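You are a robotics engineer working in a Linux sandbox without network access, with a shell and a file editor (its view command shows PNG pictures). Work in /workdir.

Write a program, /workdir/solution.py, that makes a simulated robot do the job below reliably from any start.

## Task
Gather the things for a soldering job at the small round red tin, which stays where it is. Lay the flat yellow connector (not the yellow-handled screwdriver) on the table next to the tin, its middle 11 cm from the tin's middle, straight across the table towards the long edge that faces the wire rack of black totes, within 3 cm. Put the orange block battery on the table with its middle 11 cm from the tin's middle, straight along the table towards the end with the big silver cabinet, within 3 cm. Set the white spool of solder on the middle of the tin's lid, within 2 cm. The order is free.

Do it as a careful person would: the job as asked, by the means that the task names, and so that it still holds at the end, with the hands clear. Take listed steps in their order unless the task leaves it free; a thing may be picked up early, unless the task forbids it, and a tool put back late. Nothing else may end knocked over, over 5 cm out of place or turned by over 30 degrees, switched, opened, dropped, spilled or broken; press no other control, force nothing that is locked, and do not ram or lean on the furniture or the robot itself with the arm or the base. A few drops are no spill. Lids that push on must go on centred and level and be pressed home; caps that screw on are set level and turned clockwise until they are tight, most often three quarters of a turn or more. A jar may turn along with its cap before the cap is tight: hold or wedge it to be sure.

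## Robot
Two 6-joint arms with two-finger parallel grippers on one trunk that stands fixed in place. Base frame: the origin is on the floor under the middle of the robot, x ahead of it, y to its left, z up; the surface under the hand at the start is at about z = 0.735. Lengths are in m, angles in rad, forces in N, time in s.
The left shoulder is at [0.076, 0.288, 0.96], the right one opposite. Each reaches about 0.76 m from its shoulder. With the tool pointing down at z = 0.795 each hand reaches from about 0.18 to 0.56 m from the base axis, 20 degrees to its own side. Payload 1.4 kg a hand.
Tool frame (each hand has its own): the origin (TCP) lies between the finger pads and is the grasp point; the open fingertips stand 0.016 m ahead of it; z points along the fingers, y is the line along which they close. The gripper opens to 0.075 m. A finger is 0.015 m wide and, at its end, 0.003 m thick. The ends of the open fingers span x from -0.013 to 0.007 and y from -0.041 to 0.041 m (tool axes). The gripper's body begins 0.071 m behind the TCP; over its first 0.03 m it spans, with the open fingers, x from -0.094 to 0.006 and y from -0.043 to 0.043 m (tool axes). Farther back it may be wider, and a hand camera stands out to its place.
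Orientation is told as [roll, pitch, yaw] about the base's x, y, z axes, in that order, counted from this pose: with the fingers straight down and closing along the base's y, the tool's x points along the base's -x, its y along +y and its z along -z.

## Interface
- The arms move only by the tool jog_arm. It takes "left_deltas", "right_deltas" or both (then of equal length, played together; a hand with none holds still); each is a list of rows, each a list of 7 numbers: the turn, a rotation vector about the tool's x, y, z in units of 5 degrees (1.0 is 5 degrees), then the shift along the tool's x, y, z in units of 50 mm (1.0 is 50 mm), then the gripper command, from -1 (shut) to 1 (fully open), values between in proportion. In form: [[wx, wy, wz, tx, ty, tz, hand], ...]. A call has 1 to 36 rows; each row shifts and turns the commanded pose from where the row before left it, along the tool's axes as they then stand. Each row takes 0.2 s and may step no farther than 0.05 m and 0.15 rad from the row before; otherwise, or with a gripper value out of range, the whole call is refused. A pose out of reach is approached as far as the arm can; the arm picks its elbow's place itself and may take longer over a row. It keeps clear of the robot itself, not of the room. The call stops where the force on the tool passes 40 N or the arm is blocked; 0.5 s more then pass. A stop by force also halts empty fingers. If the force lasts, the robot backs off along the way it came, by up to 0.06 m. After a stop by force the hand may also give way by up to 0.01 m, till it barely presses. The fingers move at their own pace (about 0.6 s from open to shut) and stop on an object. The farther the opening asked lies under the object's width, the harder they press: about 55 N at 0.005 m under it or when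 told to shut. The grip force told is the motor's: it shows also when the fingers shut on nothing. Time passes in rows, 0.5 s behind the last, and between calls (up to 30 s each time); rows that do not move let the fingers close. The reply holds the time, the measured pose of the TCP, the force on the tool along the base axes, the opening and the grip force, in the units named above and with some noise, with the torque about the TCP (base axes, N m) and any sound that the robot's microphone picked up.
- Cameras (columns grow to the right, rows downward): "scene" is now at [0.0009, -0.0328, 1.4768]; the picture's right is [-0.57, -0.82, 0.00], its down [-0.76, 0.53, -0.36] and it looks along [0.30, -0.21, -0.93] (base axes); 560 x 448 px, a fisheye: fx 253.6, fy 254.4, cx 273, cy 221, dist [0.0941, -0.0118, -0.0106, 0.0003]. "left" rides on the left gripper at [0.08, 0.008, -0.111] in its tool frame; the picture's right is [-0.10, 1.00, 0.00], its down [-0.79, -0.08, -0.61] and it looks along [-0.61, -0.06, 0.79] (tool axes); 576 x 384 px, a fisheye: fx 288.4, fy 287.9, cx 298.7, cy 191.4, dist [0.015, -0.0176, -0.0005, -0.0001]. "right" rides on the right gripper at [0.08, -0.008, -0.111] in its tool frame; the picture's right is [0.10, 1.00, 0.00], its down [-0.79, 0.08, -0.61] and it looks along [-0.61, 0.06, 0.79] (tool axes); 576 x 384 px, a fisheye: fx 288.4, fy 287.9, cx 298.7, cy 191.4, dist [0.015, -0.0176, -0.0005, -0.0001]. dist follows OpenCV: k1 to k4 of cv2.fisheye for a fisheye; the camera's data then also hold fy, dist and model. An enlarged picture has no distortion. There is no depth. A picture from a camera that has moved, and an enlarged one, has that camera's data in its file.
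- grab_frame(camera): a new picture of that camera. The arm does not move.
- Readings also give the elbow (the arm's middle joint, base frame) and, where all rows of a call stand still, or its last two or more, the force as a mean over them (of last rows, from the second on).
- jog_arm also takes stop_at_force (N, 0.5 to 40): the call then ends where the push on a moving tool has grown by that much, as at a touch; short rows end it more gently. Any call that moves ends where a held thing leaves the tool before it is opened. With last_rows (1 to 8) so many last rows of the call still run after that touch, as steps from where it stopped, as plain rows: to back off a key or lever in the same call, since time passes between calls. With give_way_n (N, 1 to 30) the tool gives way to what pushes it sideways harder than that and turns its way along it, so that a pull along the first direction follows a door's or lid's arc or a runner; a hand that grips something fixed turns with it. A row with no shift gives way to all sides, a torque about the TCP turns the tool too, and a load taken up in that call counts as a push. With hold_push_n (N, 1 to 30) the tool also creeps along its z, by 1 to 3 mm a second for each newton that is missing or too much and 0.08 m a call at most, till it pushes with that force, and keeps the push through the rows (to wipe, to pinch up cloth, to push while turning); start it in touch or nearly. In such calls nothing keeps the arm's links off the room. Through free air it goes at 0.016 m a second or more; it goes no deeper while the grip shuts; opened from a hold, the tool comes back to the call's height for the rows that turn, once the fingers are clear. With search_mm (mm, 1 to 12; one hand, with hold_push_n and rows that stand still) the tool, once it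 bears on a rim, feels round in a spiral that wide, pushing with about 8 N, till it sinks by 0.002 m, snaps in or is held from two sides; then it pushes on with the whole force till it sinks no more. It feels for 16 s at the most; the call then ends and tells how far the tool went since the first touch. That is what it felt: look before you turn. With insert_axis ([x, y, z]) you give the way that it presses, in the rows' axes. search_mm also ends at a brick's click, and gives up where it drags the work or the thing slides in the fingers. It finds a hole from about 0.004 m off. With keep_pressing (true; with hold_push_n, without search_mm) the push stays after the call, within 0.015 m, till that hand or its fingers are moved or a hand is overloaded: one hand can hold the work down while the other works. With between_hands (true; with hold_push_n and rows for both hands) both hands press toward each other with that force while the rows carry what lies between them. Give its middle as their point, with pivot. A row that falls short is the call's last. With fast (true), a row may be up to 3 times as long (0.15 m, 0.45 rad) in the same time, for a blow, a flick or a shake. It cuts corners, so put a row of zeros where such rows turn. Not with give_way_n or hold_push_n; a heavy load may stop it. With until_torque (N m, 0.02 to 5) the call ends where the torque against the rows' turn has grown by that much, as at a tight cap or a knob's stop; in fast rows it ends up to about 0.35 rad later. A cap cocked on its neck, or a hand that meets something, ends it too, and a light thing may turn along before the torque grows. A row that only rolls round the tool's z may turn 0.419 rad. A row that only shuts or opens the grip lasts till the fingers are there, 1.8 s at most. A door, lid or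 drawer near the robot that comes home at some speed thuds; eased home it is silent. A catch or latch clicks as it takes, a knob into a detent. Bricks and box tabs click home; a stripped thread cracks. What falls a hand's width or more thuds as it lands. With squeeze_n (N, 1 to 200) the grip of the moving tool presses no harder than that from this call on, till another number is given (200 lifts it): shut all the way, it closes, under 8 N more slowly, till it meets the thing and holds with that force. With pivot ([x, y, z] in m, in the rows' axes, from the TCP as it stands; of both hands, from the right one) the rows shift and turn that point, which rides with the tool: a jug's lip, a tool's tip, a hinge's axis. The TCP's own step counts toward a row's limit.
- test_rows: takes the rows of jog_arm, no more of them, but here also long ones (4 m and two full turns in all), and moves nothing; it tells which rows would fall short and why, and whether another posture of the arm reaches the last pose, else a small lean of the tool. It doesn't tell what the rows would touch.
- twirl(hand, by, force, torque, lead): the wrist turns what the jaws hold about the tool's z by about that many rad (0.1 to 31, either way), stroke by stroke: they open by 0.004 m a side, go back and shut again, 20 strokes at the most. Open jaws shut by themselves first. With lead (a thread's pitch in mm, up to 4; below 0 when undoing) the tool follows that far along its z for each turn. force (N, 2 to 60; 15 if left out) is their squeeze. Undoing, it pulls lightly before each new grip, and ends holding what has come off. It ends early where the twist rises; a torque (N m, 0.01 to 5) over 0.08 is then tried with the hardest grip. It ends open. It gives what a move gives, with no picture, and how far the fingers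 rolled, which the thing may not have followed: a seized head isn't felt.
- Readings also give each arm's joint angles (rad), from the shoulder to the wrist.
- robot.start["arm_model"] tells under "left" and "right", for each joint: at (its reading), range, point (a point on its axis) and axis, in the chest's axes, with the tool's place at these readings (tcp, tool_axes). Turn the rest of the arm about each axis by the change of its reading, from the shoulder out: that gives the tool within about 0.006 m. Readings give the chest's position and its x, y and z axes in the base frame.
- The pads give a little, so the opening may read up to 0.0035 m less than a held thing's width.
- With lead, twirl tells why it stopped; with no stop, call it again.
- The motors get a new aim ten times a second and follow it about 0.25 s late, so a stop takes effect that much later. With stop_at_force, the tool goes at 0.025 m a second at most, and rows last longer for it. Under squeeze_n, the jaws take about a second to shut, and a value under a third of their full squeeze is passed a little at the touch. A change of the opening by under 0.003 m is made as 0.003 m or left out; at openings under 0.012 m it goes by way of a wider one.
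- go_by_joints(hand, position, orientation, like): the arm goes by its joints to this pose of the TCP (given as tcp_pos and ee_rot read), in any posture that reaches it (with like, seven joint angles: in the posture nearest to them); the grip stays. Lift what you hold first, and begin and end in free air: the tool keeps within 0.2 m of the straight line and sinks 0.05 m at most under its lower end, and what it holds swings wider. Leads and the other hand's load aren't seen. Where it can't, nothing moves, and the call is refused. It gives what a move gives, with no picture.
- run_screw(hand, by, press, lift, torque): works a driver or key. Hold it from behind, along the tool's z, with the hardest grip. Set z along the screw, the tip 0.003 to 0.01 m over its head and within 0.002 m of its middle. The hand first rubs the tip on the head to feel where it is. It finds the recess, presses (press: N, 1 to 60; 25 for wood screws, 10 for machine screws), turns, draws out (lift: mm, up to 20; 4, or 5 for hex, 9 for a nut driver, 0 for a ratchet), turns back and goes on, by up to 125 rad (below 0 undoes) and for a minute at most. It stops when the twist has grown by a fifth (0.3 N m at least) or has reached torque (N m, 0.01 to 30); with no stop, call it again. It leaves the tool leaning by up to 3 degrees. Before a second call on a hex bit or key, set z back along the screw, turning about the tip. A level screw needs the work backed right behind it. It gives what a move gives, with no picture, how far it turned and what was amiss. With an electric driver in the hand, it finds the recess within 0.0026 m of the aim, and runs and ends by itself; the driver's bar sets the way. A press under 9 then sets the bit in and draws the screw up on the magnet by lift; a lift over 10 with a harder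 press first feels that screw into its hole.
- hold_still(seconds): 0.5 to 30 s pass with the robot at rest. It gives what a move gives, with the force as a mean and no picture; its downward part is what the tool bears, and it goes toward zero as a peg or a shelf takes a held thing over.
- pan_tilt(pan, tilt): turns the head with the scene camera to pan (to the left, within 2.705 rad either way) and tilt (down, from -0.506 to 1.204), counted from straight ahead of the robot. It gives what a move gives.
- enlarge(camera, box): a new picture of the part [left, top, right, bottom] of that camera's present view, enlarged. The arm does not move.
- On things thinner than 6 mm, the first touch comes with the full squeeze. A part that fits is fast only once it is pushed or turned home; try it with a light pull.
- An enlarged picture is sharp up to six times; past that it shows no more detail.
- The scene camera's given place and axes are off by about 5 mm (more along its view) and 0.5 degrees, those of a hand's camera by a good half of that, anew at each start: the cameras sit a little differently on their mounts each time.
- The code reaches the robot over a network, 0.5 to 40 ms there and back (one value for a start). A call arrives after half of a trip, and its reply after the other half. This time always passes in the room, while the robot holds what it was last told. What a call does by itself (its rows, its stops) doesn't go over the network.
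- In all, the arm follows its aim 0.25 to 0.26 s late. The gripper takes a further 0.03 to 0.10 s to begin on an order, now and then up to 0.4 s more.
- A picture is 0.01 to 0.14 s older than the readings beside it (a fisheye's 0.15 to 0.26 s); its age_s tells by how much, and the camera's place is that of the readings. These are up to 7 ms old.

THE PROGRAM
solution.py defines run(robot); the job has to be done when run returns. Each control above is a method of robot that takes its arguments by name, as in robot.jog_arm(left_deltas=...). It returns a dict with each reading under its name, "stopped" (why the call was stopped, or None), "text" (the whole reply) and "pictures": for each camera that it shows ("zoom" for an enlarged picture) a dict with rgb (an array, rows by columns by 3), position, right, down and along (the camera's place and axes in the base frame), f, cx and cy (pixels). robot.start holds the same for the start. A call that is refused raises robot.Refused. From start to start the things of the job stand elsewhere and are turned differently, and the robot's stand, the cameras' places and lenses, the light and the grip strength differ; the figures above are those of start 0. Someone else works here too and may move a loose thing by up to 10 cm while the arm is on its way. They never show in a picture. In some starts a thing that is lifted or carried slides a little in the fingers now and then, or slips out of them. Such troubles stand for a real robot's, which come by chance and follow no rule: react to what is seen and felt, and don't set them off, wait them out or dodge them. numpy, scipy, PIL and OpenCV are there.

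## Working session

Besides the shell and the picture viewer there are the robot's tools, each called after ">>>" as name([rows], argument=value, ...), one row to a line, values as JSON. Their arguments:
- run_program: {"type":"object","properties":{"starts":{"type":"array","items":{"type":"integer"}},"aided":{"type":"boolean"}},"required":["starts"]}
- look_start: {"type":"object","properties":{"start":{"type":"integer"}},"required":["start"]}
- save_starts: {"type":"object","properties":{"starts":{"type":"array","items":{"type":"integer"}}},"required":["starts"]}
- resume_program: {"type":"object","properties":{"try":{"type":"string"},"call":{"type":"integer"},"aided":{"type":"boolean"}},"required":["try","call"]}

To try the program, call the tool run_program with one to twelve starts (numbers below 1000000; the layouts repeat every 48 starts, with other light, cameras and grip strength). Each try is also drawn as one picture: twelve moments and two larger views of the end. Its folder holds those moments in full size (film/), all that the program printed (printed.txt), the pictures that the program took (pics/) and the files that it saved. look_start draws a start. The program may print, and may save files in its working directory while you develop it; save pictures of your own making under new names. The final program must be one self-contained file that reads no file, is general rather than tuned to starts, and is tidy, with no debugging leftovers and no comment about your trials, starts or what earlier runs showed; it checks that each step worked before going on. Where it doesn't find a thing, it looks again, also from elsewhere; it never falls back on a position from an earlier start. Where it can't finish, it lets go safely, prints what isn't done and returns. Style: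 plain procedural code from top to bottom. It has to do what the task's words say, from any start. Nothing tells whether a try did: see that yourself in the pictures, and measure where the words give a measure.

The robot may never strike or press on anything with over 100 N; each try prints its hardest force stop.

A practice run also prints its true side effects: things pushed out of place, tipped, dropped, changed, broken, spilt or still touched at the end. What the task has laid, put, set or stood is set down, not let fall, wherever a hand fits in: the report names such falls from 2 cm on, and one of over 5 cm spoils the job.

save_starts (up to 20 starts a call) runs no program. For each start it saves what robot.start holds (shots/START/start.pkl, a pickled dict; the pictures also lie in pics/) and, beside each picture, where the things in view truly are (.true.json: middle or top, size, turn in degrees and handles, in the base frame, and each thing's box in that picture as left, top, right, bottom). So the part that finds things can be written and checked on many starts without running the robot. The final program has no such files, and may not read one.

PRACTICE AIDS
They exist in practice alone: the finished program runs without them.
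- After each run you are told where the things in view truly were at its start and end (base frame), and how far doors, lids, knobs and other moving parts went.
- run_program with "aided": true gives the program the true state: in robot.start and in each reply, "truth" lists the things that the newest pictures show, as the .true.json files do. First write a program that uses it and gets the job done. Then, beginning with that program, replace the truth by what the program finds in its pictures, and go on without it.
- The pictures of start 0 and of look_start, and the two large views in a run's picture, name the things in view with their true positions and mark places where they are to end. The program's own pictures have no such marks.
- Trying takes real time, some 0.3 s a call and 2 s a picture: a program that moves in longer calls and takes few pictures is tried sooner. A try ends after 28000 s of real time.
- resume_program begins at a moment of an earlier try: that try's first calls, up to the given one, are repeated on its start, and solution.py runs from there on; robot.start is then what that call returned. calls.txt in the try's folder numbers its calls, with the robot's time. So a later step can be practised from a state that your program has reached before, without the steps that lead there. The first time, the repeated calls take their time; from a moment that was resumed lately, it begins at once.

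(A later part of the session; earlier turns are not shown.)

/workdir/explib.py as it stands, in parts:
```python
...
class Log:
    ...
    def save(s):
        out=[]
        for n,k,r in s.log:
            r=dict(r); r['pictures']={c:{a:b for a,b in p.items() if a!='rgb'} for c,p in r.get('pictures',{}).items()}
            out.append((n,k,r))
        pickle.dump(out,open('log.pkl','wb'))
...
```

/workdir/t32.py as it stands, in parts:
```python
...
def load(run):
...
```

```bash
cd /workdir; ls runs | tail -5; ls runs/060* | head -30; cat src/e_plan.py
```

```text
060_start296
060_start297
060_start298
060_start299
060_start300
runs/060_start288:
calls.txt
dbg_01_edge.jpg
dbg_02_bare.jpg
dbg_03_heights.jpg
dbg_04_bare.jpg
dbg_05_heights.jpg
dbg_06_bare.jpg
dbg_07_heights.jpg
dbg_08_bare.jpg
dbg_09_heights.jpg
film
film.png
fits.jpg
log.pkl
notes.txt
pics
printed.txt
sights.pkl
solution.py

runs/060_start289:
calls.txt
dbg_01_edge.jpg
dbg_02_bare.jpg
dbg_03_heights.jpg
dbg_04_bare.jpg
dbg_05_heights.jpg
dbg_06_bare.jpg
dbg_07_heights.jpg


# ----------------------------------------------------------------- planning
#
# A "hold" is a thing as it lies in the tool frame. Costs grow from 0 where
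# there is ample room to infinity where there is too little.

PAD = np.array([-0.004, 0.0, 0.007])
FAR_LOOK, NEAR_LOOK, LAST_LOOK = 0.13, 0.065, 0.03
STRETCHED = 0.01
CARRY_HEIGHTS = 0.06, 0.09, 0.12, 0.16

# The ways each thing may be left, and what they cost.
ENDS = {"connector": [(np.eye(3), 0), (turned("x", np.pi), 0)],
        "spool": [(np.eye(3), 0), (turned("x", np.pi), 0)],
        "battery": [(np.eye(3), 0)] + [(turned("y", np.pi / 2) @ turned("z", face * np.pi / 2), 10) for face in range(4)]}


def shortfall(value, least, ample):
    return np.where(value < least, np.inf, (np.maximum(ample - value, 0) / (ample - least)) ** 2)


def hold_of(thing, pose):
    position, axes = pose
    return new_thing(thing.kind, np.einsum("...i,...ij->...j", thing.middle - position, axes),
                     np.swapaxes(axes, -1, -2) @ thing.axes)


def closing_line(hold):
    """The line across a held thing along which the fingers press."""
    if hold.kind in ROUND:
        return np.eye(3)[1]
    line = hold.axes[:, np.abs(hold.axes[1]).argmax()]
    return line * np.sign(line[1])


def pinched(hold):
    """The hold once the fingers have pushed the thing to the middle between them."""
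    line = closing_line(hold)
    return new_thing(hold.kind, hold.middle - [0, (hold.middle - PAD) @ line / line[1], 0], hold.axes)


def held_thing(hold, pose):
    position, axes = pose
    return new_thing(hold.kind, position + axes @ hold.middle, axes @ hold.axes)


def pose_on(thing, hold):
    """The TCP pose that has this hold on a thing."""
    axes = thing.axes @ hold.axes.T
    return thing.middle - axes @ hold.middle, axes


def gaps(cell, points, without):
    """How near each set of points comes to the clutter and to the things, without those of these kinds."""
    index = np.moveaxis((points - cell.clutter.corner) / VOXEL, -1, 0)
    found = [ndimage.map_coordinates(cell.clutter.distance, index, order=1, mode="nearest") - VOXEL / 2]
    found += [thing_distance(points, thing) for thing in cell.things.values() if thing.kind not in without]
    return np.min(found, axis=(0, -1))


def body_gaps(points):
    """How near each set of points comes to the robot's body, less a small margin."""
    return np.min([box_distance(points, middle, np.eye(3), size) for middle, size in BODY], axis=(0, -1)) - 0.004


def spare_reach(cell, hand, pose):
    return joints_for(hand, *as_read(cell, hand, pose))[1]


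def reach_cost(cell, hand, pose):
    """For joints near the end of their range, and for a stretched arm, which swings."""
    joints, spare = joints_for(hand, *as_read(cell, hand, pose))
    margin = np.minimum(joints - LOWEST, HIGHEST - joints).min(-1)
    twisted = (joints[..., 5] - np.pi / 2) ** 2 + joints[..., 6] ** 2
    return (shortfall(spare, 0.0018, 0.04) + 5 * shortfall(spare, 0.0018, STRETCHED)
            + shortfall(margin, 0.03, 0.2) + 0.15 * twisted)


def heights_of(hand, pose, opening):
    """How high the hand's body and its lower fingertip are over the table."""
    position, axes = pose
    body, tips = ((axes[..., 2, :] @ points.T).min(-1) + position[..., 2] - TABLE
                  for points in (hand_points(hand), both_fingers(0.0)))
    return body, tips - opening / 2 * np.abs(axes[..., 2, 1])


def table_cost(hand, pose, opening=0.045):
    body, tips = heights_of(hand, pose, opening)
    return 3 * shortfall(body, -0.0001, 0.022) + 0.5 * shortfall(tips, -0.0001, 0.007)


def room_cost(cell, hand, pose, opening, kind, doubt=0.0):
    """For how near the hand and the arm, give or take a doubt, come to anything but the thing of this kind.

    The robot keeps clear of itself by its readings, so there has to be room by these too.
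    """
    links, read = pose_for(hand, joints_at(cell, hand, pose))[2], as_read(cell, hand, pose)
    body, fingers = (np.min([gaps(cell, carried(pose, points), [kind]), body_gaps(carried(pose, points)),
                             body_gaps(carried(read, points))], axis=0) - doubt
                     for points in (hand_points(hand), both_fingers(opening)))
    return (4 * shortfall(body, 0.0, 0.03) + 3 * shortfall(fingers, 0.0, 0.02)
            + 6 * shortfall(np.minimum(body, fingers), 0.0, 0.01)
            + 2 * shortfall(gaps(cell, links, [kind]) - doubt, 0.035, 0.065))


def column_cost(cell, hand, pose, opening, kind, backs=()):
    """For the room at these poses, above them, and drawn back from them; the hand is surer of its place lower down."""
    stations = [(raised(cell, hand, pose, rise), 0) for rise in (0, LAST_LOOK, NEAR_LOOK, 0.11)]
    stations += [(backed(cell, hand, pose, back), 0.3 * max(back - NEAR_LOOK, 0)) for back in backs]
    reached = np.isfinite([reach_cost(cell, hand, station) for station, _ in stations]).all(0)
    room = np.max([room_cost(cell, hand, station, opening, kind, doubt) for station, doubt in stations], 0)
    return np.where(reached, room, np.inf)


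def turning_cost(axes, other):
    """From 0 to 1 as two orientations differ."""
    return np.sqrt(np.maximum(3 - (axes * other).sum((-1, -2)), 0)) / 2


def grips_for(hand, thing):
    """TCP poses and openings that grip a thing, and what each costs for being askew, shallow or off the middle.

    A skewed hand points at the thing's middle, so that the fingers turn it into line as they shut.
    """
    if thing.kind in ROUND and upright(thing):
        faces = np.arange(36) * np.pi / 18
    else:
        lines = [axis for axis in thing.axes.T if abs(axis[2]) < 0.5 and extent(thing, axis) < 0.06]
        faces = [bearing_of(line) + turn for line in lines for turn in (np.pi / 2, -np.pi / 2)]
    skews, banks, slides, margins, rises = {
        "connector": (range(-24, 25, 6), range(-21, 22, 7), np.linspace(-0.9, 0.9, 13), [28, 17], [2, 6]),
        "battery": ([-10, 0, 10], [0], [-0.4, 0, 0.4], [28, 18], [2, 5, 8, 12]),
        "spool": ([0], [0], [-0.35, 0, 0.35], [28], [-2, 1, 4, 8])}[thing.kind]
    face, skew, bank, tilt, slide, rise, margin = (values.ravel() for values in np.meshgrid(
        faces, skews, banks, np.r_[-48:45:3, 45:63:1.5], slides, rises, margins))
    heading, width = face + skew * DEGREE, extent(thing, level(face + np.pi / 2))
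    axes = tool_axes(heading, tilt * DEGREE, bank * DEGREE)
    cosine, sine = np.cos(skew * DEGREE), np.abs(np.sin(skew * DEGREE))
    along = slide * (cosine * extent(thing, level(face)) / 2 - sine * width / 3)
    opening = np.minimum(width + margin / 1000 + 2 * sine * np.abs(along), WIDEST)
    position = thing.middle + along[:, None] * level(heading) + rise[:, None] / 1000 * UP - axes @ PAD
    position[:, 2] -= np.minimum(*heights_of(hand, (position, axes), opening)).clip(max=0)
    bite = thing.middle[2] + extent(thing, UP) / 2 - TABLE - heights_of(hand, (position, axes), -width)[1]
    cost = ((skew / 22) ** 2 * (1 + 3 * slide ** 2) + (bank / 16) ** 2 + ((tilt - 15) / 80) ** 2
            + 0.5 * slide ** 2 + 15 * np.abs(slide) ** 5 + 6 * shortfall(bite, 0.006, 0.015)
            + (rise - min(rises)) / 25 + 3 * width)
    if thing.kind in ROUND:
        cost = cost + 30 * slide ** 2 + (rise - min(rises)) / 6
    return (position, axes), opening, cost


def placings(cell, hand, hold, spot, count, leans):
    """TCP poses that set held things down on a spot, turned many ways, and their costs for reach and table."""
    ends, costs, lean = zip(*[(turned("z", 2 * np.pi * yaw / count) @ rest, cost + (lean / 7) ** 2, lean)
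                              for rest, cost in ENDS[hold.kind] for yaw in range(count) for lean in leans])
    middle, own = hold.middle[..., None, :], hold.axes[..., None, :, :]
    axes = np.array(ends) @ np.swapaxes(own, -1, -2) @ turned("y", np.array(lean) * DEGREE)
    height = extent(new_thing(hold.kind, spot, axes @ own), UP)
    pose = spot + height[..., None] / 2 * UP - (axes @ middle[..., None])[..., 0], axes
    return pose, costs + reach_cost(cell, hand, pose) + table_cost(hand, pose)


def best_placing(cell, hand, hold, spot, opening, start):
    """The best TCP pose to set a held thing down on a spot, coming from a pose, and its cost."""
    leans = [0, -4, 4, -8, 8, -14, 14] if hold.kind == "connector" else [0, -3, 3]
    pose, cost = placings(cell, hand, hold, spot, 36, leans)
    cost = cost + turning_cost(pose[1], start[1])
    best = np.argsort(cost)[:100]
    pose, cost = picked(pose, best), cost[best]
    beside = [hold.kind] + ["tin"] * int(spot[2] > TABLE)
    cost = cost + column_cost(cell, hand, pose, opening, hold.kind)
    cost = cost + 3 * shortfall(gaps(cell, carried(pose, surface(hold)), beside), 0.002, 0.02)
    return picked(pose, cost.argmin()), cost.min()


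def best_carry(cell, hand, hold, start, end):
    """The poses over the start and the end between which a thing is best carried, and the cost."""
    options = []
    for height in CARRY_HEIGHTS:
        bottoms = [carried(pose, surface(hold))[:, 2].min() for pose in (start, end)]
        over = [raised(cell, hand, pose, max(TABLE + height - bottom, least))
                for pose, bottom, least in zip((start, end), bottoms, (0, 0.045))]
        path = joint_path(hand, *(joints_for(hand, *pose)[0] for pose in over))
        load = carried(path, surface(hold))
        cost = (room_cost(cell, hand, path, extent(hold, np.eye(3)[1]), hold.kind, 0.004) + table_cost(hand, path)
                + 4 * shortfall(np.minimum(gaps(cell, load, [hold.kind]), load[..., 2].min(-1) - TABLE), 0.008, 0.04))
        options.append((over, cost.max() + 6 * height))
    return min(options, key=lambda option: option[1])


def best_grips(cell, hand, thing, spot, facing):
    """The most promising grips of a hand for moving a thing to a spot: their cost, pose and opening."""
    pose, opening, cost = grips_for(hand, thing)
    cost = cost + reach_cost(cell, hand, pose) + table_cost(hand, pose, opening)
    if facing is not None:
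        cost = cost + 2 * turning_cost(pose[1], facing)
    for failed in cell.failed:
        if failed.hand == hand and failed.hold.kind == thing.kind:
            unlike = turning_cost(pose[1], failed.grip[1]) / 0.1 + length(pose[0] - failed.grip[0]) / 0.02
            cost = cost + 1 + 2 / (1 + unlike ** 2)

    keep = np.argsort(cost)[:np.clip(np.isfinite(cost).sum(), 1, 8000)]
    pose, opening, cost = picked(pose, keep), opening[keep], cost[keep]
    cost = cost + shortfall(thing_distance(carried(pose, both_fingers(opening)), thing).min(-1), 0.004, 0.014)
    onward = placings(cell, hand, hold_of(thing, pose), spot, 12, [0])[1].min(-1)

    keep = np.argsort(cost + onward + room_cost(cell, hand, pose, opening, thing.kind))[:600]
    pose, opening, cost, onward = picked(pose, keep), opening[keep], cost[keep], onward[keep]
    cost = cost + column_cost(cell, hand, pose, opening, thing.kind, np.linspace(NEAR_LOOK + 0.02, FAR_LOOK, 3))
    return [(cost[i], picked(pose, i), opening[i]) for i in np.argsort(cost + onward)[np.arange(15) ** 2 % len(cost)]
            if np.isfinite(cost[i] + onward[i])]


def best_plan(cell, thing, spot, hands, facing=None):
    """The best way to move a thing to a spot, or None. With facing, grips near those tool axes are preferred."""
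    best = None
    for hand in hands:
        for cost, pose, opening in best_grips(cell, hand, thing, spot, facing):
            if best and cost > best.cost:
                continue
            hold = hold_of(thing, pose)
            end, placing_cost = best_placing(cell, hand, hold, spot, opening, pose)
            path = joint_path(hand, *way_in(cell, hand, backed(cell, hand, pose, FAR_LOOK)))
            cost = cost + placing_cost + room_cost(cell, hand, path, WIDEST, None, 0.02).max()
            if cost < (best.cost if best else np.inf):
                cost = cost + best_carry(cell, hand, hold, pose, end)[1]
            if cost < (best.cost if best else np.inf):
                best = SimpleNamespace(hand=hand, grip=pose, hold=hold, opening=opening, spot=spot, cost=cost)
                best.note = (placing_cost, end)  #dev
    say('plan', thing.kind, best and tell_plan(cell, thing, best))  #dev
    return best
```

```bash
cd /workdir; python t69.py; ls runs/060_start290/film; head -30 runs/060_start290/calls.txt | cut -c1-200
```

```text
172 starts
left [0.156 0.023 0.938] [0.382 0.631 1.021] [0.018 0.018 0.011]
right [ 0.251 -0.311  0.938] [0.401 0.053 1.023] [0.014 0.016 0.012]
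table frame (tin at .41,0): lid (0.408,0.567), blower (0.225,0.542,1.144)
290 left [0.307 0.541 0.981] [0.307 0.541 0.981] 0.0
32 left [0.285 0.422 0.969] [0.285 0.522 0.969] 0.0
288 left [0.285 0.421 0.979] [0.285 0.521 0.979] 0.0
100 left [0.288 0.419 0.986] [0.288 0.519 0.986] 0.0
232 left [0.29  0.415 0.959] [0.29  0.515 0.959] 0.0
220 left [0.29  0.415 0.968] [0.29  0.515 0.968] 0.0
172 left [0.29  0.414 0.968] [0.29  0.514 0.968] 0.0
198 left [0.29  0.413 0.971] [0.29  0.513 0.971] 0.0
61 left [0.238 0.602 0.941] [0.494 0.507 0.941] 45.0
205 left [0.236 0.6   0.974] [0.491 0.506 0.974] 45.0
234 left [0.263 0.456 0.982] [0.263 0.506 0.982] 0.0
123 left [0.277 0.441 0.989] [0.277 0.491 0.989] 0.0
13 left [0.196 0.52  1.016] [0.406 0.479 1.016] 45.0
18 left [0.259 0.467 1.008] [0.259 0.467 1.008] 0.0
66 left [0.258 0.465 1.001] [0.258 0.465 1.001] 0.0
287 left [0.262 0.461 1.013] [0.262 0.461 1.013] 0.0
43 left [0.266 0.455 0.981] [0.266 0.455 0.981] 0.0
46 left [0.267 0.454 1.007] [0.267 0.454 1.007] 0.0
133 left [0.185 0.631 0.94 ] [0.577 0.415 0.94 ] 45.0
104 left [0.186 0.63  0.94 ] [0.527 0.414 0.94 ] 45.0
293 left [0.186 0.629 0.939] [0.576 0.413 0.939] 45.0
112 left [0.186 0.628 0.941] [0.576 0.413 0.941] 45.0
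5 left [0.186 0.628 0.941] [0.575 0.413 0.941] 45.0
26 left [0.187 0.629 0.942] [0.527 0.412 0.942] 45.0
37 left [0.187 0.627 0.96 ] [0.575 0.412 0.96 ] 45.0
119 left [0.187 0.627 0.941] [0.525 0.411 0.941] 45.0
105 left [0.186 0.625 0.941] [0.574 0.411 0.941] 45.0
53 left [0.158 0.551 0.965] [0.501 0.378 0.965] 45.0
200 left [0.158 0.55  0.99 ] [0.45  0.377 0.99 ] 45.0
218 left [0.158 0.548 0.974] [0.448 0.376 0.974] 45.0
296 left [0.156 0.545 0.994] [0.446 0.375 0.994] 45.0
8 left [0.158 0.547 0.968] [0.448 0.375 0.968] 45.0
16 left [0.159 0.546 0.992] [0.498 0.374 0.992] 45.0
92 left [0.157 0.544 0.997] [0.496 0.374 0.997] 45.0
197 left [0.16  0.546 0.996] [0.499 0.374 0.996] 45.0
71 left [0.159 0.547 0.986] [0.449 0.374 0.986] 45.0
137 left [0.16  0.545 0.977] [0.498 0.373 0.977] 45.0
236 left [0.158 0.542 0.989] [0.495 0.373 0.989] 45.0
9 left [0.16  0.543 0.98 ] [0.497 0.371 0.98 ] 45.0
140 left [0.157 0.539 1.02 ] [0.493 0.371 1.02 ] 45.0
297 left [0.158 0.539 1.005] [0.492 0.37  1.005] 45.0
201 left [0.158 0.539 0.994] [0.492 0.37  0.994] 45.0
229 left [0.158 0.539 0.999] [0.492 0.37  0.999] 45.0
233 left [0.158 0.539 1.002] [0.492 0.37  1.002] 45.0
41 left [0.158 0.538 0.975] [0.492 0.369 0.975] 45.0
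19 left [0.157 0.538 0.991] [0.441 0.369 0.991] 45.0
31 left [0.186 0.631 0.94 ] [0.577 0.364 0.94 ] 45.0
135 left [0.187 0.63  0.94 ] [0.528 0.364 0.94 ] 45.0
55 left [0.186 0.628 0.965] [0.576 0.362 0.965] 45.0
30 left [0.187 0.627 0.96 ] [0.525 0.361 0.96 ] 45.0
199 left [0.188 0.628 0.941] [0.577 0.361 0.941] 45.0
222 left [0.186 0.625 0.939] [0.524 0.361 0.939] 45.0
34 left [0.187 0.626 0.939] [0.574 0.36  0.939] 45.0
223 left [0.157 0.547 0.969] [0.498 0.325 0.969] 45.0
7 left [0.16  0.548 0.99 ] [0.5   0.324 0.99 ] 45.0
25 left [0.159 0.546 0.969] [0.498 0.323 0.969] 45.0
39 left [0.159 0.545 0.994] [0.447 0.323 0.994] 45.0
130 left [0.157 0.542 1.006] [0.494 0.321 1.006] 45.0
270 left [0.158 0.541 1.004] [0.444 0.321 1.004] 45.0
295 left [0.158 0.539 0.965] [0.493 0.319 0.965] 45.0
127 left [0.158 0.538 0.968] [0.492 0.319 0.968] 45.0
231 left [0.158 0.537 0.999] [0.441 0.318 0.999] 45.0
217 left [0.157 0.537 0.971] [0.49  0.318 0.971] 45.0
121 left [0.157 0.537 1.001] [0.491 0.318 1.001] 45.0
11 left [0.186 0.631 0.941] [0.528 0.315 0.941] 45.0
203 left [0.186 0.63  0.941] [0.527 0.314 0.941] 45.0
other end
213 right [ 0.401 -0.278  0.939] [ 0.401 -0.228  0.939] 0.0
246 right [ 0.364 -0.311  0.945] [ 0.364 -0.211  0.945] 0.0
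116 right [ 0.382 -0.296  0.939] [ 0.382 -0.196  0.939] 0.0
142 right [ 0.378 -0.195  0.939] [ 0.378 -0.195  0.939] 0.0
35 right [ 0.374 -0.243  0.943] [ 0.374 -0.194  0.943] 0.0
136 right [ 0.375 -0.292  0.939] [ 0.375 -0.192  0.939] 0.0
278 right [ 0.27  -0.001  0.94 ] [ 0.141 -0.191  0.94 ] 45.0
17 right [ 0.391 -0.29   0.939] [ 0.391 -0.19   0.939] 0.0
00_0s.png
01_34s.png
02_50s.png
03_86s.png
04_114s.png
05_143s.png
06_171s.png
07_223s.png
08_267s.png
09_323s.png
10_374s.png
11_431s.png
1 2.1 s jog_arm
2 4.1 s jog_arm
3 11.8 s jog_arm
4 14.6 s jog_arm
5 15.3 s go_by_joints
6 20.2 s jog_arm
7 22.4 s jog_arm
8 30.1 s jog_arm
9 31.8 s jog_arm
10 32.6 s go_by_joints
11 34.0 s pan_tilt
12 34.0 s grab_frame
13 34.4 s enlarge
14 35.5 s pan_tilt
15 35.5 s grab_frame
16 36.9 s pan_tilt
17 36.9 s grab_frame
18 39.8 s pan_tilt
19 39.8 s grab_frame
20 42.3 s pan_tilt
21 42.3 s grab_frame
22 43.6 s enlarge
23 46.3 s enlarge
24 46.3 s enlarge
25 46.5 s enlarge
26 50.0 s enlarge
27 51.7 s enlarge
28 52.3 s enlarge
29 54.5 s enlarge
30 54.8 s enlarge
```

View /workdir/runs/060_start290/film.png

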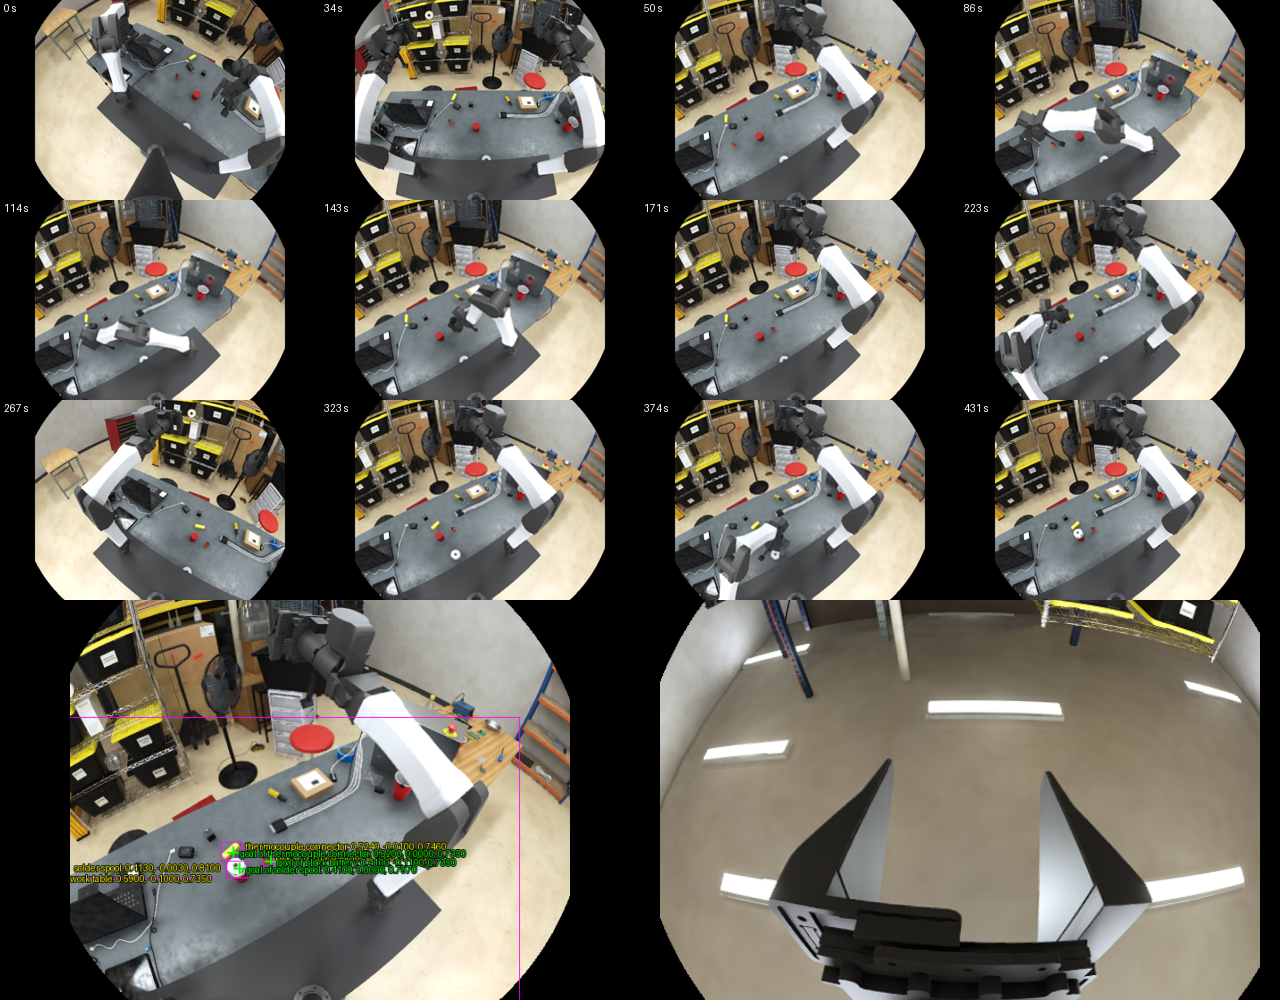

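```bash
cd /workdir; python -c "
from PIL import Image
a=Image.open('runs/060_start290/film/00_0s.png'); b=Image.open('runs/060_start290/film/01_34s.png')
print(a.size,b.size)
"; ls runs/060_start290/pics | head; cat runs/060_start290/printed.txt | head -20
```

```text
(640, 400) (640, 400)
000_left.json
000_left.png
000_right.json
000_right.png
000_scene.json
000_scene.png
015_scene.json
015_scene.png
016_zoom.json
016_zoom.png
Setback: the spool is not where it was.
The connector, the battery and the spool are in place.
```

>>> look_start(start=290)

```text
t: 0.0
left_tcp_pos: [0.3074, 0.5406, 0.9805]
left_ee_rot: [-0.002, -0.003, -0.009]
left_force: [0.2, 0.0, 0.1]
left_ft_torque: [0.01, -0.01, 0.0]
left_grip_width: 0.0751
left_grasp_force: 0.0
left_joint angles: [-0.691, 0.412, 0.0, 1.323, 1.405, 1.567, -0.7]
left_elbow: [0.157, 0.38, 1.2022]
right_tcp_pos: [0.3152, -0.109, 0.9913]
right_ee_rot: [-0.002, -0.002, 0.003]
right_force: [-0.4, -0.9, -0.7]
right_ft_torque: [0.0, -0.02, 0.0]
right_grip_width: 0.0751
right_grasp_force: 0.0
right_joint angles: [0.569, 0.323, 0.0, 1.405, 1.414, 1.573, 0.565]
right_elbow: [0.147, -0.2441, 1.2099]
chest position: [-0.0001, -0.0, 0.96]
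chest axes: [[1.0, -0.0002, 0.0], [0.0002, 1.0, 0.0], [0.0, 0.0, 1.0]]
head pan, tilt: [0.667, 1.201]
pictures: runs/061_start290/pics/000_scene.png, runs/061_start290/pics/000_right.png, runs/061_start290/pics/000_left.png
```

View /workdir/runs/061_start290/pics/000_scene.png

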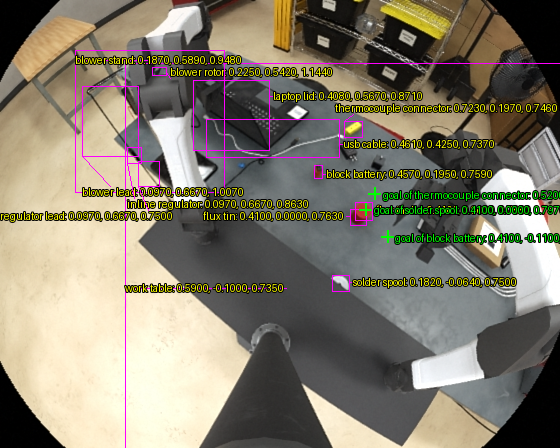

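View /workdir/runs/061_start290/pics/000_left.png

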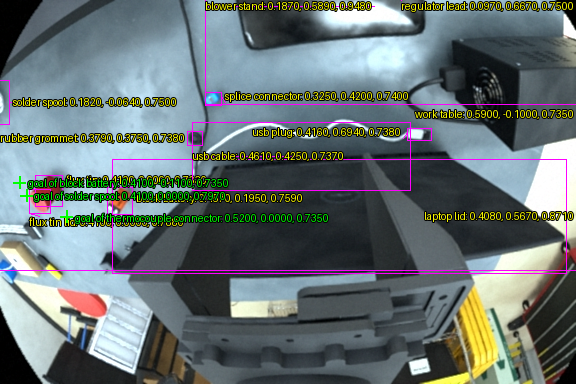

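```bash
cd /workdir; python - <<'E'
import json,glob
seen={}
for l in (2,32,18,43,46,3):
  for f in sorted(glob.glob(f'shots/{l}/pics/*.true.json')):
    d=json.load(open(f))
    for t in (d if isinstance(d,list) else d['things']):
        if l==2 and t['name'] not in seen:
            seen[t['name']]=t
for k,t in seen.items():
    print({a:b for a,b in t.items() if a!='box'})
E
```

```text
{'name': 'thermocouple connector', 'centre': [0.723, 0.197, 0.746], 'size': [0.026, 0.083, 0.022], 'yaw': -104.0, 'tilt': 0, 'foot_top_z': [0.735, 0.757]}
{'name': 'work table', 'top': [0.59, -0.1, 0.735], 'size': [2.1, 0.45], 'yaw': -90.0}
{'name': 'block battery', 'centre': [0.457, 0.195, 0.759], 'size': [0.026, 0.017, 0.048], 'yaw': -137.0, 'tilt': 0, 'foot_top_z': [0.735, 0.783]}
{'name': 'solder spool', 'centre': [0.182, -0.064, 0.75], 'size': [0.058, 0.058, 0.031], 'yaw': -10.0, 'tilt': 0, 'foot_top_z': [0.735, 0.766]}
{'name': 'flux tin lid', 'centre': [0.41, 0.0, 0.788], 'size': [0.055, 0.054, 0.012], 'yaw': -90.0, 'tilt': 0, 'foot_top_z': [0.782, 0.794]}
{'name': 'flux tin', 'centre': [0.41, 0.0, 0.763], 'size': [0.05, 0.05, 0.056], 'yaw': -90.0, 'tilt': 0, 'foot_top_z': [0.735, 0.791]}
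{'name': 'rubber grommet', 'centre': [0.379, 0.375, 0.738], 'size': [0.022, 0.022, 0.006], 'yaw': -90.0, 'tilt': 0, 'foot_top_z': [0.735, 0.741]}
{'name': 'data plug', 'centre': [0.526, 0.335, 0.739], 'size': [0.014, 0.038, 0.008], 'yaw': -90.0, 'tilt': 0, 'foot_top_z': [0.735, 0.743]}
{'name': 'splice connector', 'centre': [0.325, 0.42, 0.74], 'size': [0.018, 0.012, 0.011], 'yaw': -70.0, 'tilt': 0, 'foot_top_z': [0.735, 0.746]}
{'name': 'power adapter', 'centre': [0.606, 0.152, 0.749], 'size': [0.078, 0.042, 0.028], 'yaw': 60.0, 'tilt': 0, 'foot_top_z': [0.735, 0.763]}
{'name': 'usb cable', 'centre': [0.461, 0.425, 0.737], 'corners': [[0.655, 0.227, 0.738], [0.412, 0.677, 0.738], [0.412, 0.677, 0.738], [0.655, 0.227, 0.738]], 'top_z': 0.738}
{'name': 'stepper motor', 'centre': [0.63, 0.045, 0.764], 'size': [0.035, 0.035, 0.058], 'yaw': -80.0, 'tilt': 0, 'foot_top_z': [0.735, 0.793]}
{'name': 'usb plug', 'centre': [0.658, 0.21, 0.738], 'size': [0.034, 0.014, 0.007], 'yaw': -80.0, 'tilt': 0, 'foot_top_z': [0.735, 0.742]}
{'name': 'laptop lid', 'centre': [0.408, 0.567, 0.871], 'handles': [[0.373, 0.568, 0.984]], 'moves': 'turns', 'axis': [-0.05, -1.0, 0.0], 'pivot': [0.444, 0.565, 0.758], 'now': 107.0, 'shut_open': [0.0, 135.0]}
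{'name': 'motor connector', 'centre': [0.525, -0.214, 0.745], 'size': [0.062, 0.052, 0.02], 'yaw': -90.0, 'tilt': 0, 'foot_top_z': [0.735, 0.755]}
{'name': 'blower rotor', 'centre': [0.225, 0.542, 1.144], 'moves': 'turns', 'axis': [0.0, 0.0, 1.0], 'pivot': [0.225, 0.542, 1.128], 'now': 0.0, 'shut_open': [0.0, 360.0]}
```

```bash
cd /workdir; python - <<'E'
import json,glob
for f in sorted(glob.glob('shots/*/pics/*.true.json')):
    d=json.load(open(f))
    l=int(f.split('/')[1])
    for t in (d if isinstance(d,list) else d['things']):
        if 'blower' in t['name'] or 'regulator' in t['name']:
            if l in (18,32,43,46,2,27,13): print(l,f.split('/')[-1],{a:b for a,b in t.items()})
E
python - <<'E'
from PIL import Image
a=Image.open('/workdir/runs/060_start290/film/00_0s.png').crop((60,0,360,220)).resize((1200,880),Image.LANCZOS)
b=Image.open('/workdir/runs/060_start290/film/01_34s.png').crop((60,100,360,320)).resize((1200,880),Image.LANCZOS)
c=Image.new('RGB',(1200,1760)); c.paste(a,(0,0)); c.paste(b,(0,880)); c.resize((900,1320)).save('/workdir/pics/a.jpg')
E
```

```text
13 000_left.true.json {'name': 'blower rotor', 'centre': [0.023, 0.436, 1.144], 'moves': 'turns', 'axis': [0.0, 0.0, 1.0], 'pivot': [0.023, 0.436, 1.128], 'now': 0.0, 'shut_open': [0.0, 360.0]}
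13 000_left.true.json {'name': 'blower stand', 'centre': [-0.037, 0.443, 0.948], 'size': [0.222, 0.194, 0.427], 'yaw': -45.0, 'tilt': 0, 'foot_top_z': [0.735, 1.162], 'box': [166, -130, 364, 1]}
13 000_left.true.json {'name': 'blower lead', 'centre': [-0.156, 0.434, 1.007], 'corners': [[-0.156, 0.434, 0.891], [-0.156, 0.434, 0.891], [-0.156, 0.434, 1.112], [-0.156, 0.434, 1.001]], 'top_z': 1.123}
13 000_right.true.json {'name': 'blower rotor', 'centre': [0.023, 0.436, 1.144], 'moves': 'turns', 'axis': [0.0, 0.0, 1.0], 'pivot': [0.023, 0.436, 1.128], 'now': 0.0, 'shut_open': [0.0, 360.0]}
13 000_right.true.json {'name': 'blower stand', 'centre': [-0.037, 0.443, 0.948], 'size': [0.222, 0.194, 0.427], 'yaw': -45.0, 'tilt': 0, 'foot_top_z': [0.735, 1.162]}
13 000_right.true.json {'name': 'blower lead', 'centre': [-0.156, 0.434, 1.007], 'corners': [[-0.156, 0.434, 0.891], [-0.156, 0.434, 0.891], [-0.156, 0.434, 1.112], [-0.156, 0.434, 1.001]], 'top_z': 1.123}
13 000_scene.true.json {'name': 'blower rotor', 'centre': [0.023, 0.436, 1.144], 'moves': 'turns', 'axis': [0.0, 0.0, 1.0], 'pivot': [0.023, 0.436, 1.128], 'now': 0.0, 'shut_open': [0.0, 360.0], 'box': [-16, 338, 44, 412]}
13 000_scene.true.json {'name': 'blower stand', 'centre': [-0.037, 0.443, 0.948], 'size': [0.222, 0.194, 0.427], 'yaw': -45.0, 'tilt': 0, 'foot_top_z': [0.735, 1.162], 'box': [-25, 329, 149, 480]}
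13 000_scene.true.json {'name': 'blower lead', 'centre': [-0.156, 0.434, 1.007], 'corners': [[-0.156, 0.434, 0.891], [-0.156, 0.434, 0.891], [-0.156, 0.434, 1.112], [-0.156, 0.434, 1.001]], 'top_z': 1.123, 'box': [0, 406, 118, 504]}
18 000_left.true.json {'name': 'blower stand', 'centre': [0.187, 0.589, 0.948], 'size': [0.222, 0.194, 0.427], 'yaw': -90.0, 'tilt': 0, 'foot_top_z': [0.735, 1.162], 'box': [294, -57, 594, 514]}
18 000_left.true.json {'name': 'blower lead', 'centre': [0.097, 0.667, 1.007], 'corners': [[0.097, 0.667, 0.891], [0.097, 0.667, 0.891], [0.097, 0.667, 1.112], [0.097, 0.667, 1.001]], 'top_z': 1.123, 'box': [490, -90, 556, -36]}
18 000_left.true.json {'name': 'inline regulator', 'centre': [0.097, 0.667, 0.863], 'size': [0.02, 0.012, 0.055], 'yaw': -90.0, 'tilt': 0, 'foot_top_z': [0.835, 0.89], 'box': [451, -93, 534, -29]}
18 000_left.true.json {'name': 'regulator lead', 'centre': [0.097, 0.667, 0.75], 'corners': [[0.097, 0.667, 0.835], [0.097, 0.667, 0.801], [0.097, 0.667, 0.666], [0.097, 0.667, 0.666]], 'top_z': 0.835, 'box': [403, -79, 487, -23]}
18 000_right.true.json {'name': 'blower stand', 'centre': [0.187, 0.589, 0.948], 'size': [0.222, 0.194, 0.427], 'yaw': -90.0, 'tilt': 0, 'foot_top_z': [0.735, 1.162]}
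18 000_right.true.json {'name': 'blower lead', 'centre': [0.097, 0.667, 1.007], 'corners': [[0.097, 0.667, 0.891], [0.097, 0.667, 0.891], [0.097, 0.667, 1.112], [0.097, 0.667, 1.001]], 'top_z': 1.123}
18 000_right.true.json {'name': 'inline regulator', 'centre': [0.097, 0.667, 0.863], 'size': [0.02, 0.012, 0.055], 'yaw': -90.0, 'tilt': 0, 'foot_top_z': [0.835, 0.89]}
18 000_right.true.json {'name': 'regulator lead', 'centre': [0.097, 0.667, 0.75], 'corners': [[0.097, 0.667, 0.835], [0.097, 0.667, 0.801], [0.097, 0.667, 0.666], [0.097, 0.667, 0.666]], 'top_z': 0.835}
18 000_scene.true.json {'name': 'blower stand', 'centre': [0.187, 0.589, 0.948], 'size': [0.222, 0.194, 0.427], 'yaw': -90.0, 'tilt': 0, 'foot_top_z': [0.735, 1.162], 'box': [-28, 154, 129, 277]}
18 000_scene.true.json {'name': 'blower lead', 'centre': [0.097, 0.667, 1.007], 'corners': [[0.097, 0.667, 0.891], [0.097, 0.667, 0.891], [0.097, 0.667, 1.112], [0.097, 0.667, 1.001]], 'top_z': 1.123, 'box': [-22, 256, 0, 265]}
18 000_scene.true.json {'name': 'inline regulator', 'centre': [0.097, 0.667, 0.863], 'size': [0.02, 0.012, 0.055], 'yaw': -90.0, 'tilt': 0, 'foot_top_z': [0.835, 0.89], 'box': [43, 278, 58, 283]}
18 000_scene.true.json {'name': 'regulator lead', 'centre': [0.097, 0.667, 0.75], 'corners': [[0.097, 0.667, 0.835], [0.097, 0.667, 0.801], [0.097, 0.667, 0.666], [0.097, 0.667, 0.666]], 'top_z': 0.835, 'box': [58, 281, 89, 290]}
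2 000_left.true.json {'name': 'blower rotor', 'centre': [0.225, 0.542, 1.144], 'moves': 'turns', 'axis': [0.0, 0.0, 1.0], 'pivot': [0.225, 0.542, 1.128], 'now': 0.0, 'shut_open': [0.0, 360.0]}
2 000_right.true.json {'name': 'blower rotor', 'centre': [0.225, 0.542, 1.144], 'moves': 'turns', 'axis': [0.0, 0.0, 1.0], 'pivot': [0.225, 0.542, 1.128], 'now': 0.0, 'shut_open': [0.0, 360.0]}
2 000_scene.true.json {'name': 'blower rotor', 'centre': [0.225, 0.542, 1.144], 'moves': 'turns', 'axis': [0.0, 0.0, 1.0], 'pivot': [0.225, 0.542, 1.128], 'now': 0.0, 'shut_open': [0.0, 360.0], 'box': [20, 196, 54, 236]}
27 000_left.true.json {'name': 'blower rotor', 'centre': [0.225, 0.492, 1.144], 'moves': 'turns', 'axis': [0.0, 0.0, 1.0], 'pivot': [0.225, 0.492, 1.128], 'now': 0.0, 'shut_open': [0.0, 360.0]}
27 000_right.true.json {'name': 'blower rotor', 'centre': [0.225, 0.492, 1.144], 'moves': 'turns', 'axis': [0.0, 0.0, 1.0], 'pivot': [0.225, 0.492, 1.128], 'now': 0.0, 'shut_open': [0.0, 360.0]}
27 000_scene.true.json {'name': 'blower rotor', 'centre': [0.225, 0.492, 1.144], 'moves': 'turns', 'axis': [0.0, 0.0, 1.0], 'pivot': [0.225, 0.492, 1.128], 'now': 0.0, 'shut_open': [0.0, 360.0], 'box': [68, 93, 105, 131]}
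32 000_left.true.json {'name': 'blower rotor', 'centre': [0.225, 0.442, 1.144], 'moves': 'turns', 'axis': [0.0, 0.0, 1.0], 'pivot': [0.225, 0.442, 1.128], 'now': 0.0, 'shut_open': [0.0, 360.0]}
32 000_left.true.json {'name': 'blower stand', 'centre': [0.187, 0.489, 0.948], 'size': [0.222, 0.194, 0.427], 'yaw': -90.0, 'tilt': 0, 'foot_top_z': [0.735, 1.162], 'box': [248, -116, 617, 125]}
32 000_left.true.json {'name': 'blower lead', 'centre': [0.097, 0.567, 1.007], 'corners': [[0.097, 0.567, 0.891], [0.097, 0.567, 0.891], [0.097, 0.567, 1.112], [0.097, 0.567, 1.001]], 'top_z': 1.123}
32 000_left.true.json {'name': 'inline regulator', 'centre': [0.097, 0.567, 0.863], 'size': [0.02, 0.012, 0.055], 'yaw': -90.0, 'tilt': 0, 'foot_top_z': [0.835, 0.89], 'box': [439, -110, 481, -85]}
32 000_left.true.json {'name': 'regulator lead', 'centre': [0.097, 0.567, 0.75], 'corners': [[0.097, 0.567, 0.835], [0.097, 0.567, 0.801], [0.097, 0.567, 0.666], [0.097, 0.567, 0.666]], 'top_z': 0.835, 'box': [383, -114, 480, -46]}
32 000_right.true.json {'name': 'blower rotor', 'centre': [0.225, 0.442, 1.144], 'moves': 'turns', 'axis': [0.0, 0.0, 1.0], 'pivot': [0.225, 0.442, 1.128], 'now': 0.0, 'shut_open': [0.0, 360.0]}
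32 000_right.true.json {'name': 'blower stand', 'centre': [0.187, 0.489, 0.948], 'size': [0.222, 0.194, 0.427], 'yaw': -90.0, 'tilt': 0, 'foot_top_z': [0.735, 1.162], 'box': [564, 65, 621, 156]}
32 000_right.true.json {'name': 'blower lead', 'centre': [0.097, 0.567, 1.007], 'corners': [[0.097, 0.567, 0.891], [0.097, 0.567, 0.891], [0.097, 0.567, 1.112], [0.097, 0.567, 1.001]], 'top_z': 1.123}
32 000_right.true.json {'name': 'inline regulator', 'centre': [0.097, 0.567, 0.863], 'size': [0.02, 0.012, 0.055], 'yaw': -90.0, 'tilt': 0, 'foot_top_z': [0.835, 0.89]}
32 000_right.true.json {'name': 'regulator lead', 'centre': [0.097, 0.567, 0.75], 'corners': [[0.097, 0.567, 0.835], [0.097, 0.567, 0.801], [0.097, 0.567, 0.666], [0.097, 0.567, 0.666]], 'top_z': 0.835}
32 000_scene.true.json {'name': 'blower rotor', 'centre': [0.225, 0.442, 1.144], 'moves': 'turns', 'axis': [0.0, 0.0, 1.0], 'pivot': [0.225, 0.442, 1.128], 'now': 0.0, 'shut_open': [0.0, 360.0], 'box': [1, 248, 19, 278]}
32 000_scene.true.json {'name': 'blower stand', 'centre': [0.187, 0.489, 0.948], 'size': [0.222, 0.194, 0.427], 'yaw': -90.0, 'tilt': 0, 'foot_top_z': [0.735, 1.162], 'box': [-38, 233, 148, 413]}
32 000_scene.true.json {'name': 'blower lead', 'centre': [0.097, 0.567, 1.007], 'corners': [[0.097, 0.567, 0.891], [0.097, 0.567, 0.891], [0.097, 0.567, 1.112], [0.097, 0.567, 1.001]], 'top_z': 1.123, 'box': [-25, 326, 62, 389]}
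32 000_scene.true.json {'name': 'inline regulator', 'centre': [0.097, 0.567, 0.863], 'size': [0.02, 0.012, 0.055], 'yaw': -90.0, 'tilt': 0, 'foot_top_z': [0.835, 0.89], 'box': [49, 352, 71, 367]}
32 000_scene.true.json {'name': 'regulator lead', 'centre': [0.097, 0.567, 0.75], 'corners': [[0.097, 0.567, 0.835], [0.097, 0.567, 0.801], [0.097, 0.567, 0.666], [0.097, 0.567, 0.666]], 'top_z': 0.835, 'box': [68, 357, 81, 364]}
43 000_left.true.json {'name': 'blower stand', 'centre': [0.187, 0.589, 0.948], 'size': [0.222, 0.194, 0.427], 'yaw': -90.0, 'tilt': 0, 'foot_top_z': [0.735, 1.162], 'box': [317, -60, 618, 128]}
43 000_left.true.json {'name': 'blower lead', 'centre': [0.097, 0.667, 1.007], 'corners': [[0.097, 0.667, 0.891], [0.097, 0.667, 0.891], [0.097, 0.667, 1.112], [0.097, 0.667, 1.001]], 'top_z': 1.123, 'box': [540, -60, 559, -41]}
43 000_left.true.json {'name': 'inline regulator', 'centre': [0.097, 0.667, 0.863], 'size': [0.02, 0.012, 0.055], 'yaw': -90.0, 'tilt': 0, 'foot_top_z': [0.835, 0.89], 'box': [482, -90, 576, -8]}
43 000_left.true.json {'name': 'regulator lead', 'centre': [0.097, 0.667, 0.75], 'corners': [[0.097, 0.667, 0.835], [0.097, 0.667, 0.801], [0.097, 0.667, 0.666], [0.097, 0.667, 0.666]], 'top_z': 0.835, 'box': [426, -81, 527, -11]}
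43 000_right.true.json {'name': 'blower stand', 'centre': [0.187, 0.589, 0.948], 'size': [0.222, 0.194, 0.427], 'yaw': -90.0, 'tilt': 0, 'foot_top_z': [0.735, 1.162], 'box': [574, 69, 621, 156]}
43 000_right.true.json {'name': 'blower lead', 'centre': [0.097, 0.667, 1.007], 'corners': [[0.097, 0.667, 0.891], [0.097, 0.667, 0.891], [0.097, 0.667, 1.112], [0.097, 0.667, 1.001]], 'top_z': 1.123}
43 000_right.true.json {'name': 'inline regulator', 'centre': [0.097, 0.667, 0.863], 'size': [0.02, 0.012, 0.055], 'yaw': -90.0, 'tilt': 0, 'foot_top_z': [0.835, 0.89]}
43 000_right.true.json {'name': 'regulator lead', 'centre': [0.097, 0.667, 0.75], 'corners': [[0.097, 0.667, 0.835], [0.097, 0.667, 0.801], [0.097, 0.667, 0.666], [0.097, 0.667, 0.666]], 'top_z': 0.835}
43 000_scene.true.json {'name': 'blower stand', 'centre': [0.187, 0.589, 0.948], 'size': [0.222, 0.194, 0.427], 'yaw': -90.0, 'tilt': 0, 'foot_top_z': [0.735, 1.162], 'box': [34, 215, 176, 345]}
43 000_scene.true.json {'name': 'blower lead', 'centre': [0.097, 0.667, 1.007], 'corners': [[0.097, 0.667, 0.891], [0.097, 0.667, 0.891], [0.097, 0.667, 1.112], [0.097, 0.667, 1.001]], 'top_z': 1.123, 'box': [39, 266, 61, 293]}
43 000_scene.true.json {'name': 'inline regulator', 'centre': [0.097, 0.667, 0.863], 'size': [0.02, 0.012, 0.055], 'yaw': -90.0, 'tilt': 0, 'foot_top_z': [0.835, 0.89]}
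43 000_scene.true.json {'name': 'regulator lead', 'centre': [0.097, 0.667, 0.75], 'corners': [[0.097, 0.667, 0.835], [0.097, 0.667, 0.801], [0.097, 0.667, 0.666], [0.097, 0.667, 0.666]], 'top_z': 0.835}
46 000_left.true.json {'name': 'blower rotor', 'centre': [0.225, 0.542, 1.144], 'moves': 'turns', 'axis': [0.0, 0.0, 1.0], 'pivot': [0.225, 0.542, 1.128], 'now': 0.0, 'shut_open': [0.0, 360.0], 'box': [556, 418, 562, 424]}
46 000_left.true.json {'name': 'blower stand', 'centre': [0.187, 0.589, 0.948], 'size': [0.222, 0.194, 0.427], 'yaw': -90.0, 'tilt': 0, 'foot_top_z': [0.735, 1.162], 'box': [289, -68, 589, 514]}
46 000_left.true.json {'name': 'blower lead', 'centre': [0.097, 0.667, 1.007], 'corners': [[0.097, 0.667, 0.891], [0.097, 0.667, 0.891], [0.097, 0.667, 1.112], [0.097, 0.667, 1.001]], 'top_z': 1.123, 'box': [498, -87, 546, -48]}
46 000_left.true.json {'name': 'inline regulator', 'centre': [0.097, 0.667, 0.863], 'size': [0.02, 0.012, 0.055], 'yaw': -90.0, 'tilt': 0, 'foot_top_z': [0.835, 0.89], 'box': [452, -100, 537, -36]}
46 000_left.true.json {'name': 'regulator lead', 'centre': [0.097, 0.667, 0.75], 'corners': [[0.097, 0.667, 0.835], [0.097, 0.667, 0.801], [0.097, 0.667, 0.666], [0.097, 0.667, 0.666]], 'top_z': 0.835, 'box': [399, -90, 489, -34]}
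46 000_right.true.json {'name': 'blower rotor', 'centre': [0.225, 0.542, 1.144], 'moves': 'turns', 'axis': [0.0, 0.0, 1.0], 'pivot': [0.225, 0.542, 1.128], 'now': 0.0, 'shut_open': [0.0, 360.0]}
46 000_right.true.json {'name': 'blower stand', 'centre': [0.187, 0.589, 0.948], 'size': [0.222, 0.194, 0.427], 'yaw': -90.0, 'tilt': 0, 'foot_top_z': [0.735, 1.162], 'box': [574, 81, 621, 158]}
46 000_right.true.json {'name': 'blower lead', 'centre': [0.097, 0.667, 1.007], 'corners': [[0.097, 0.667, 0.891], [0.097, 0.667, 0.891], [0.097, 0.667, 1.112], [0.097, 0.667, 1.001]], 'top_z': 1.123}
46 000_right.true.json {'name': 'inline regulator', 'centre': [0.097, 0.667, 0.863], 'size': [0.02, 0.012, 0.055], 'yaw': -90.0, 'tilt': 0, 'foot_top_z': [0.835, 0.89]}
46 000_right.true.json {'name': 'regulator lead', 'centre': [0.097, 0.667, 0.75], 'corners': [[0.097, 0.667, 0.835], [0.097, 0.667, 0.801], [0.097, 0.667, 0.666], [0.097, 0.667, 0.666]], 'top_z': 0.835}
46 000_scene.true.json {'name': 'blower rotor', 'centre': [0.225, 0.542, 1.144], 'moves': 'turns', 'axis': [0.0, 0.0, 1.0], 'pivot': [0.225, 0.542, 1.128], 'now': 0.0, 'shut_open': [0.0, 360.0]}
46 000_scene.true.json {'name': 'blower stand', 'centre': [0.187, 0.589, 0.948], 'size': [0.222, 0.194, 0.427], 'yaw': -90.0, 'tilt': 0, 'foot_top_z': [0.735, 1.162], 'box': [4, 277, 118, 396]}
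46 000_scene.true.json {'name': 'blower lead', 'centre': [0.097, 0.667, 1.007], 'corners': [[0.097, 0.667, 0.891], [0.097, 0.667, 0.891], [0.097, 0.667, 1.112], [0.097, 0.667, 1.001]], 'top_z': 1.123}
46 000_scene.true.json {'name': 'inline regulator', 'centre': [0.097, 0.667, 0.863], 'size': [0.02, 0.012, 0.055], 'yaw': -90.0, 'tilt': 0, 'foot_top_z': [0.835, 0.89]}
46 000_scene.true.json {'name': 'regulator lead', 'centre': [0.097, 0.667, 0.75], 'corners': [[0.097, 0.667, 0.835], [0.097, 0.667, 0.801], [0.097, 0.667, 0.666], [0.097, 0.667, 0.666]], 'top_z': 0.835}
```

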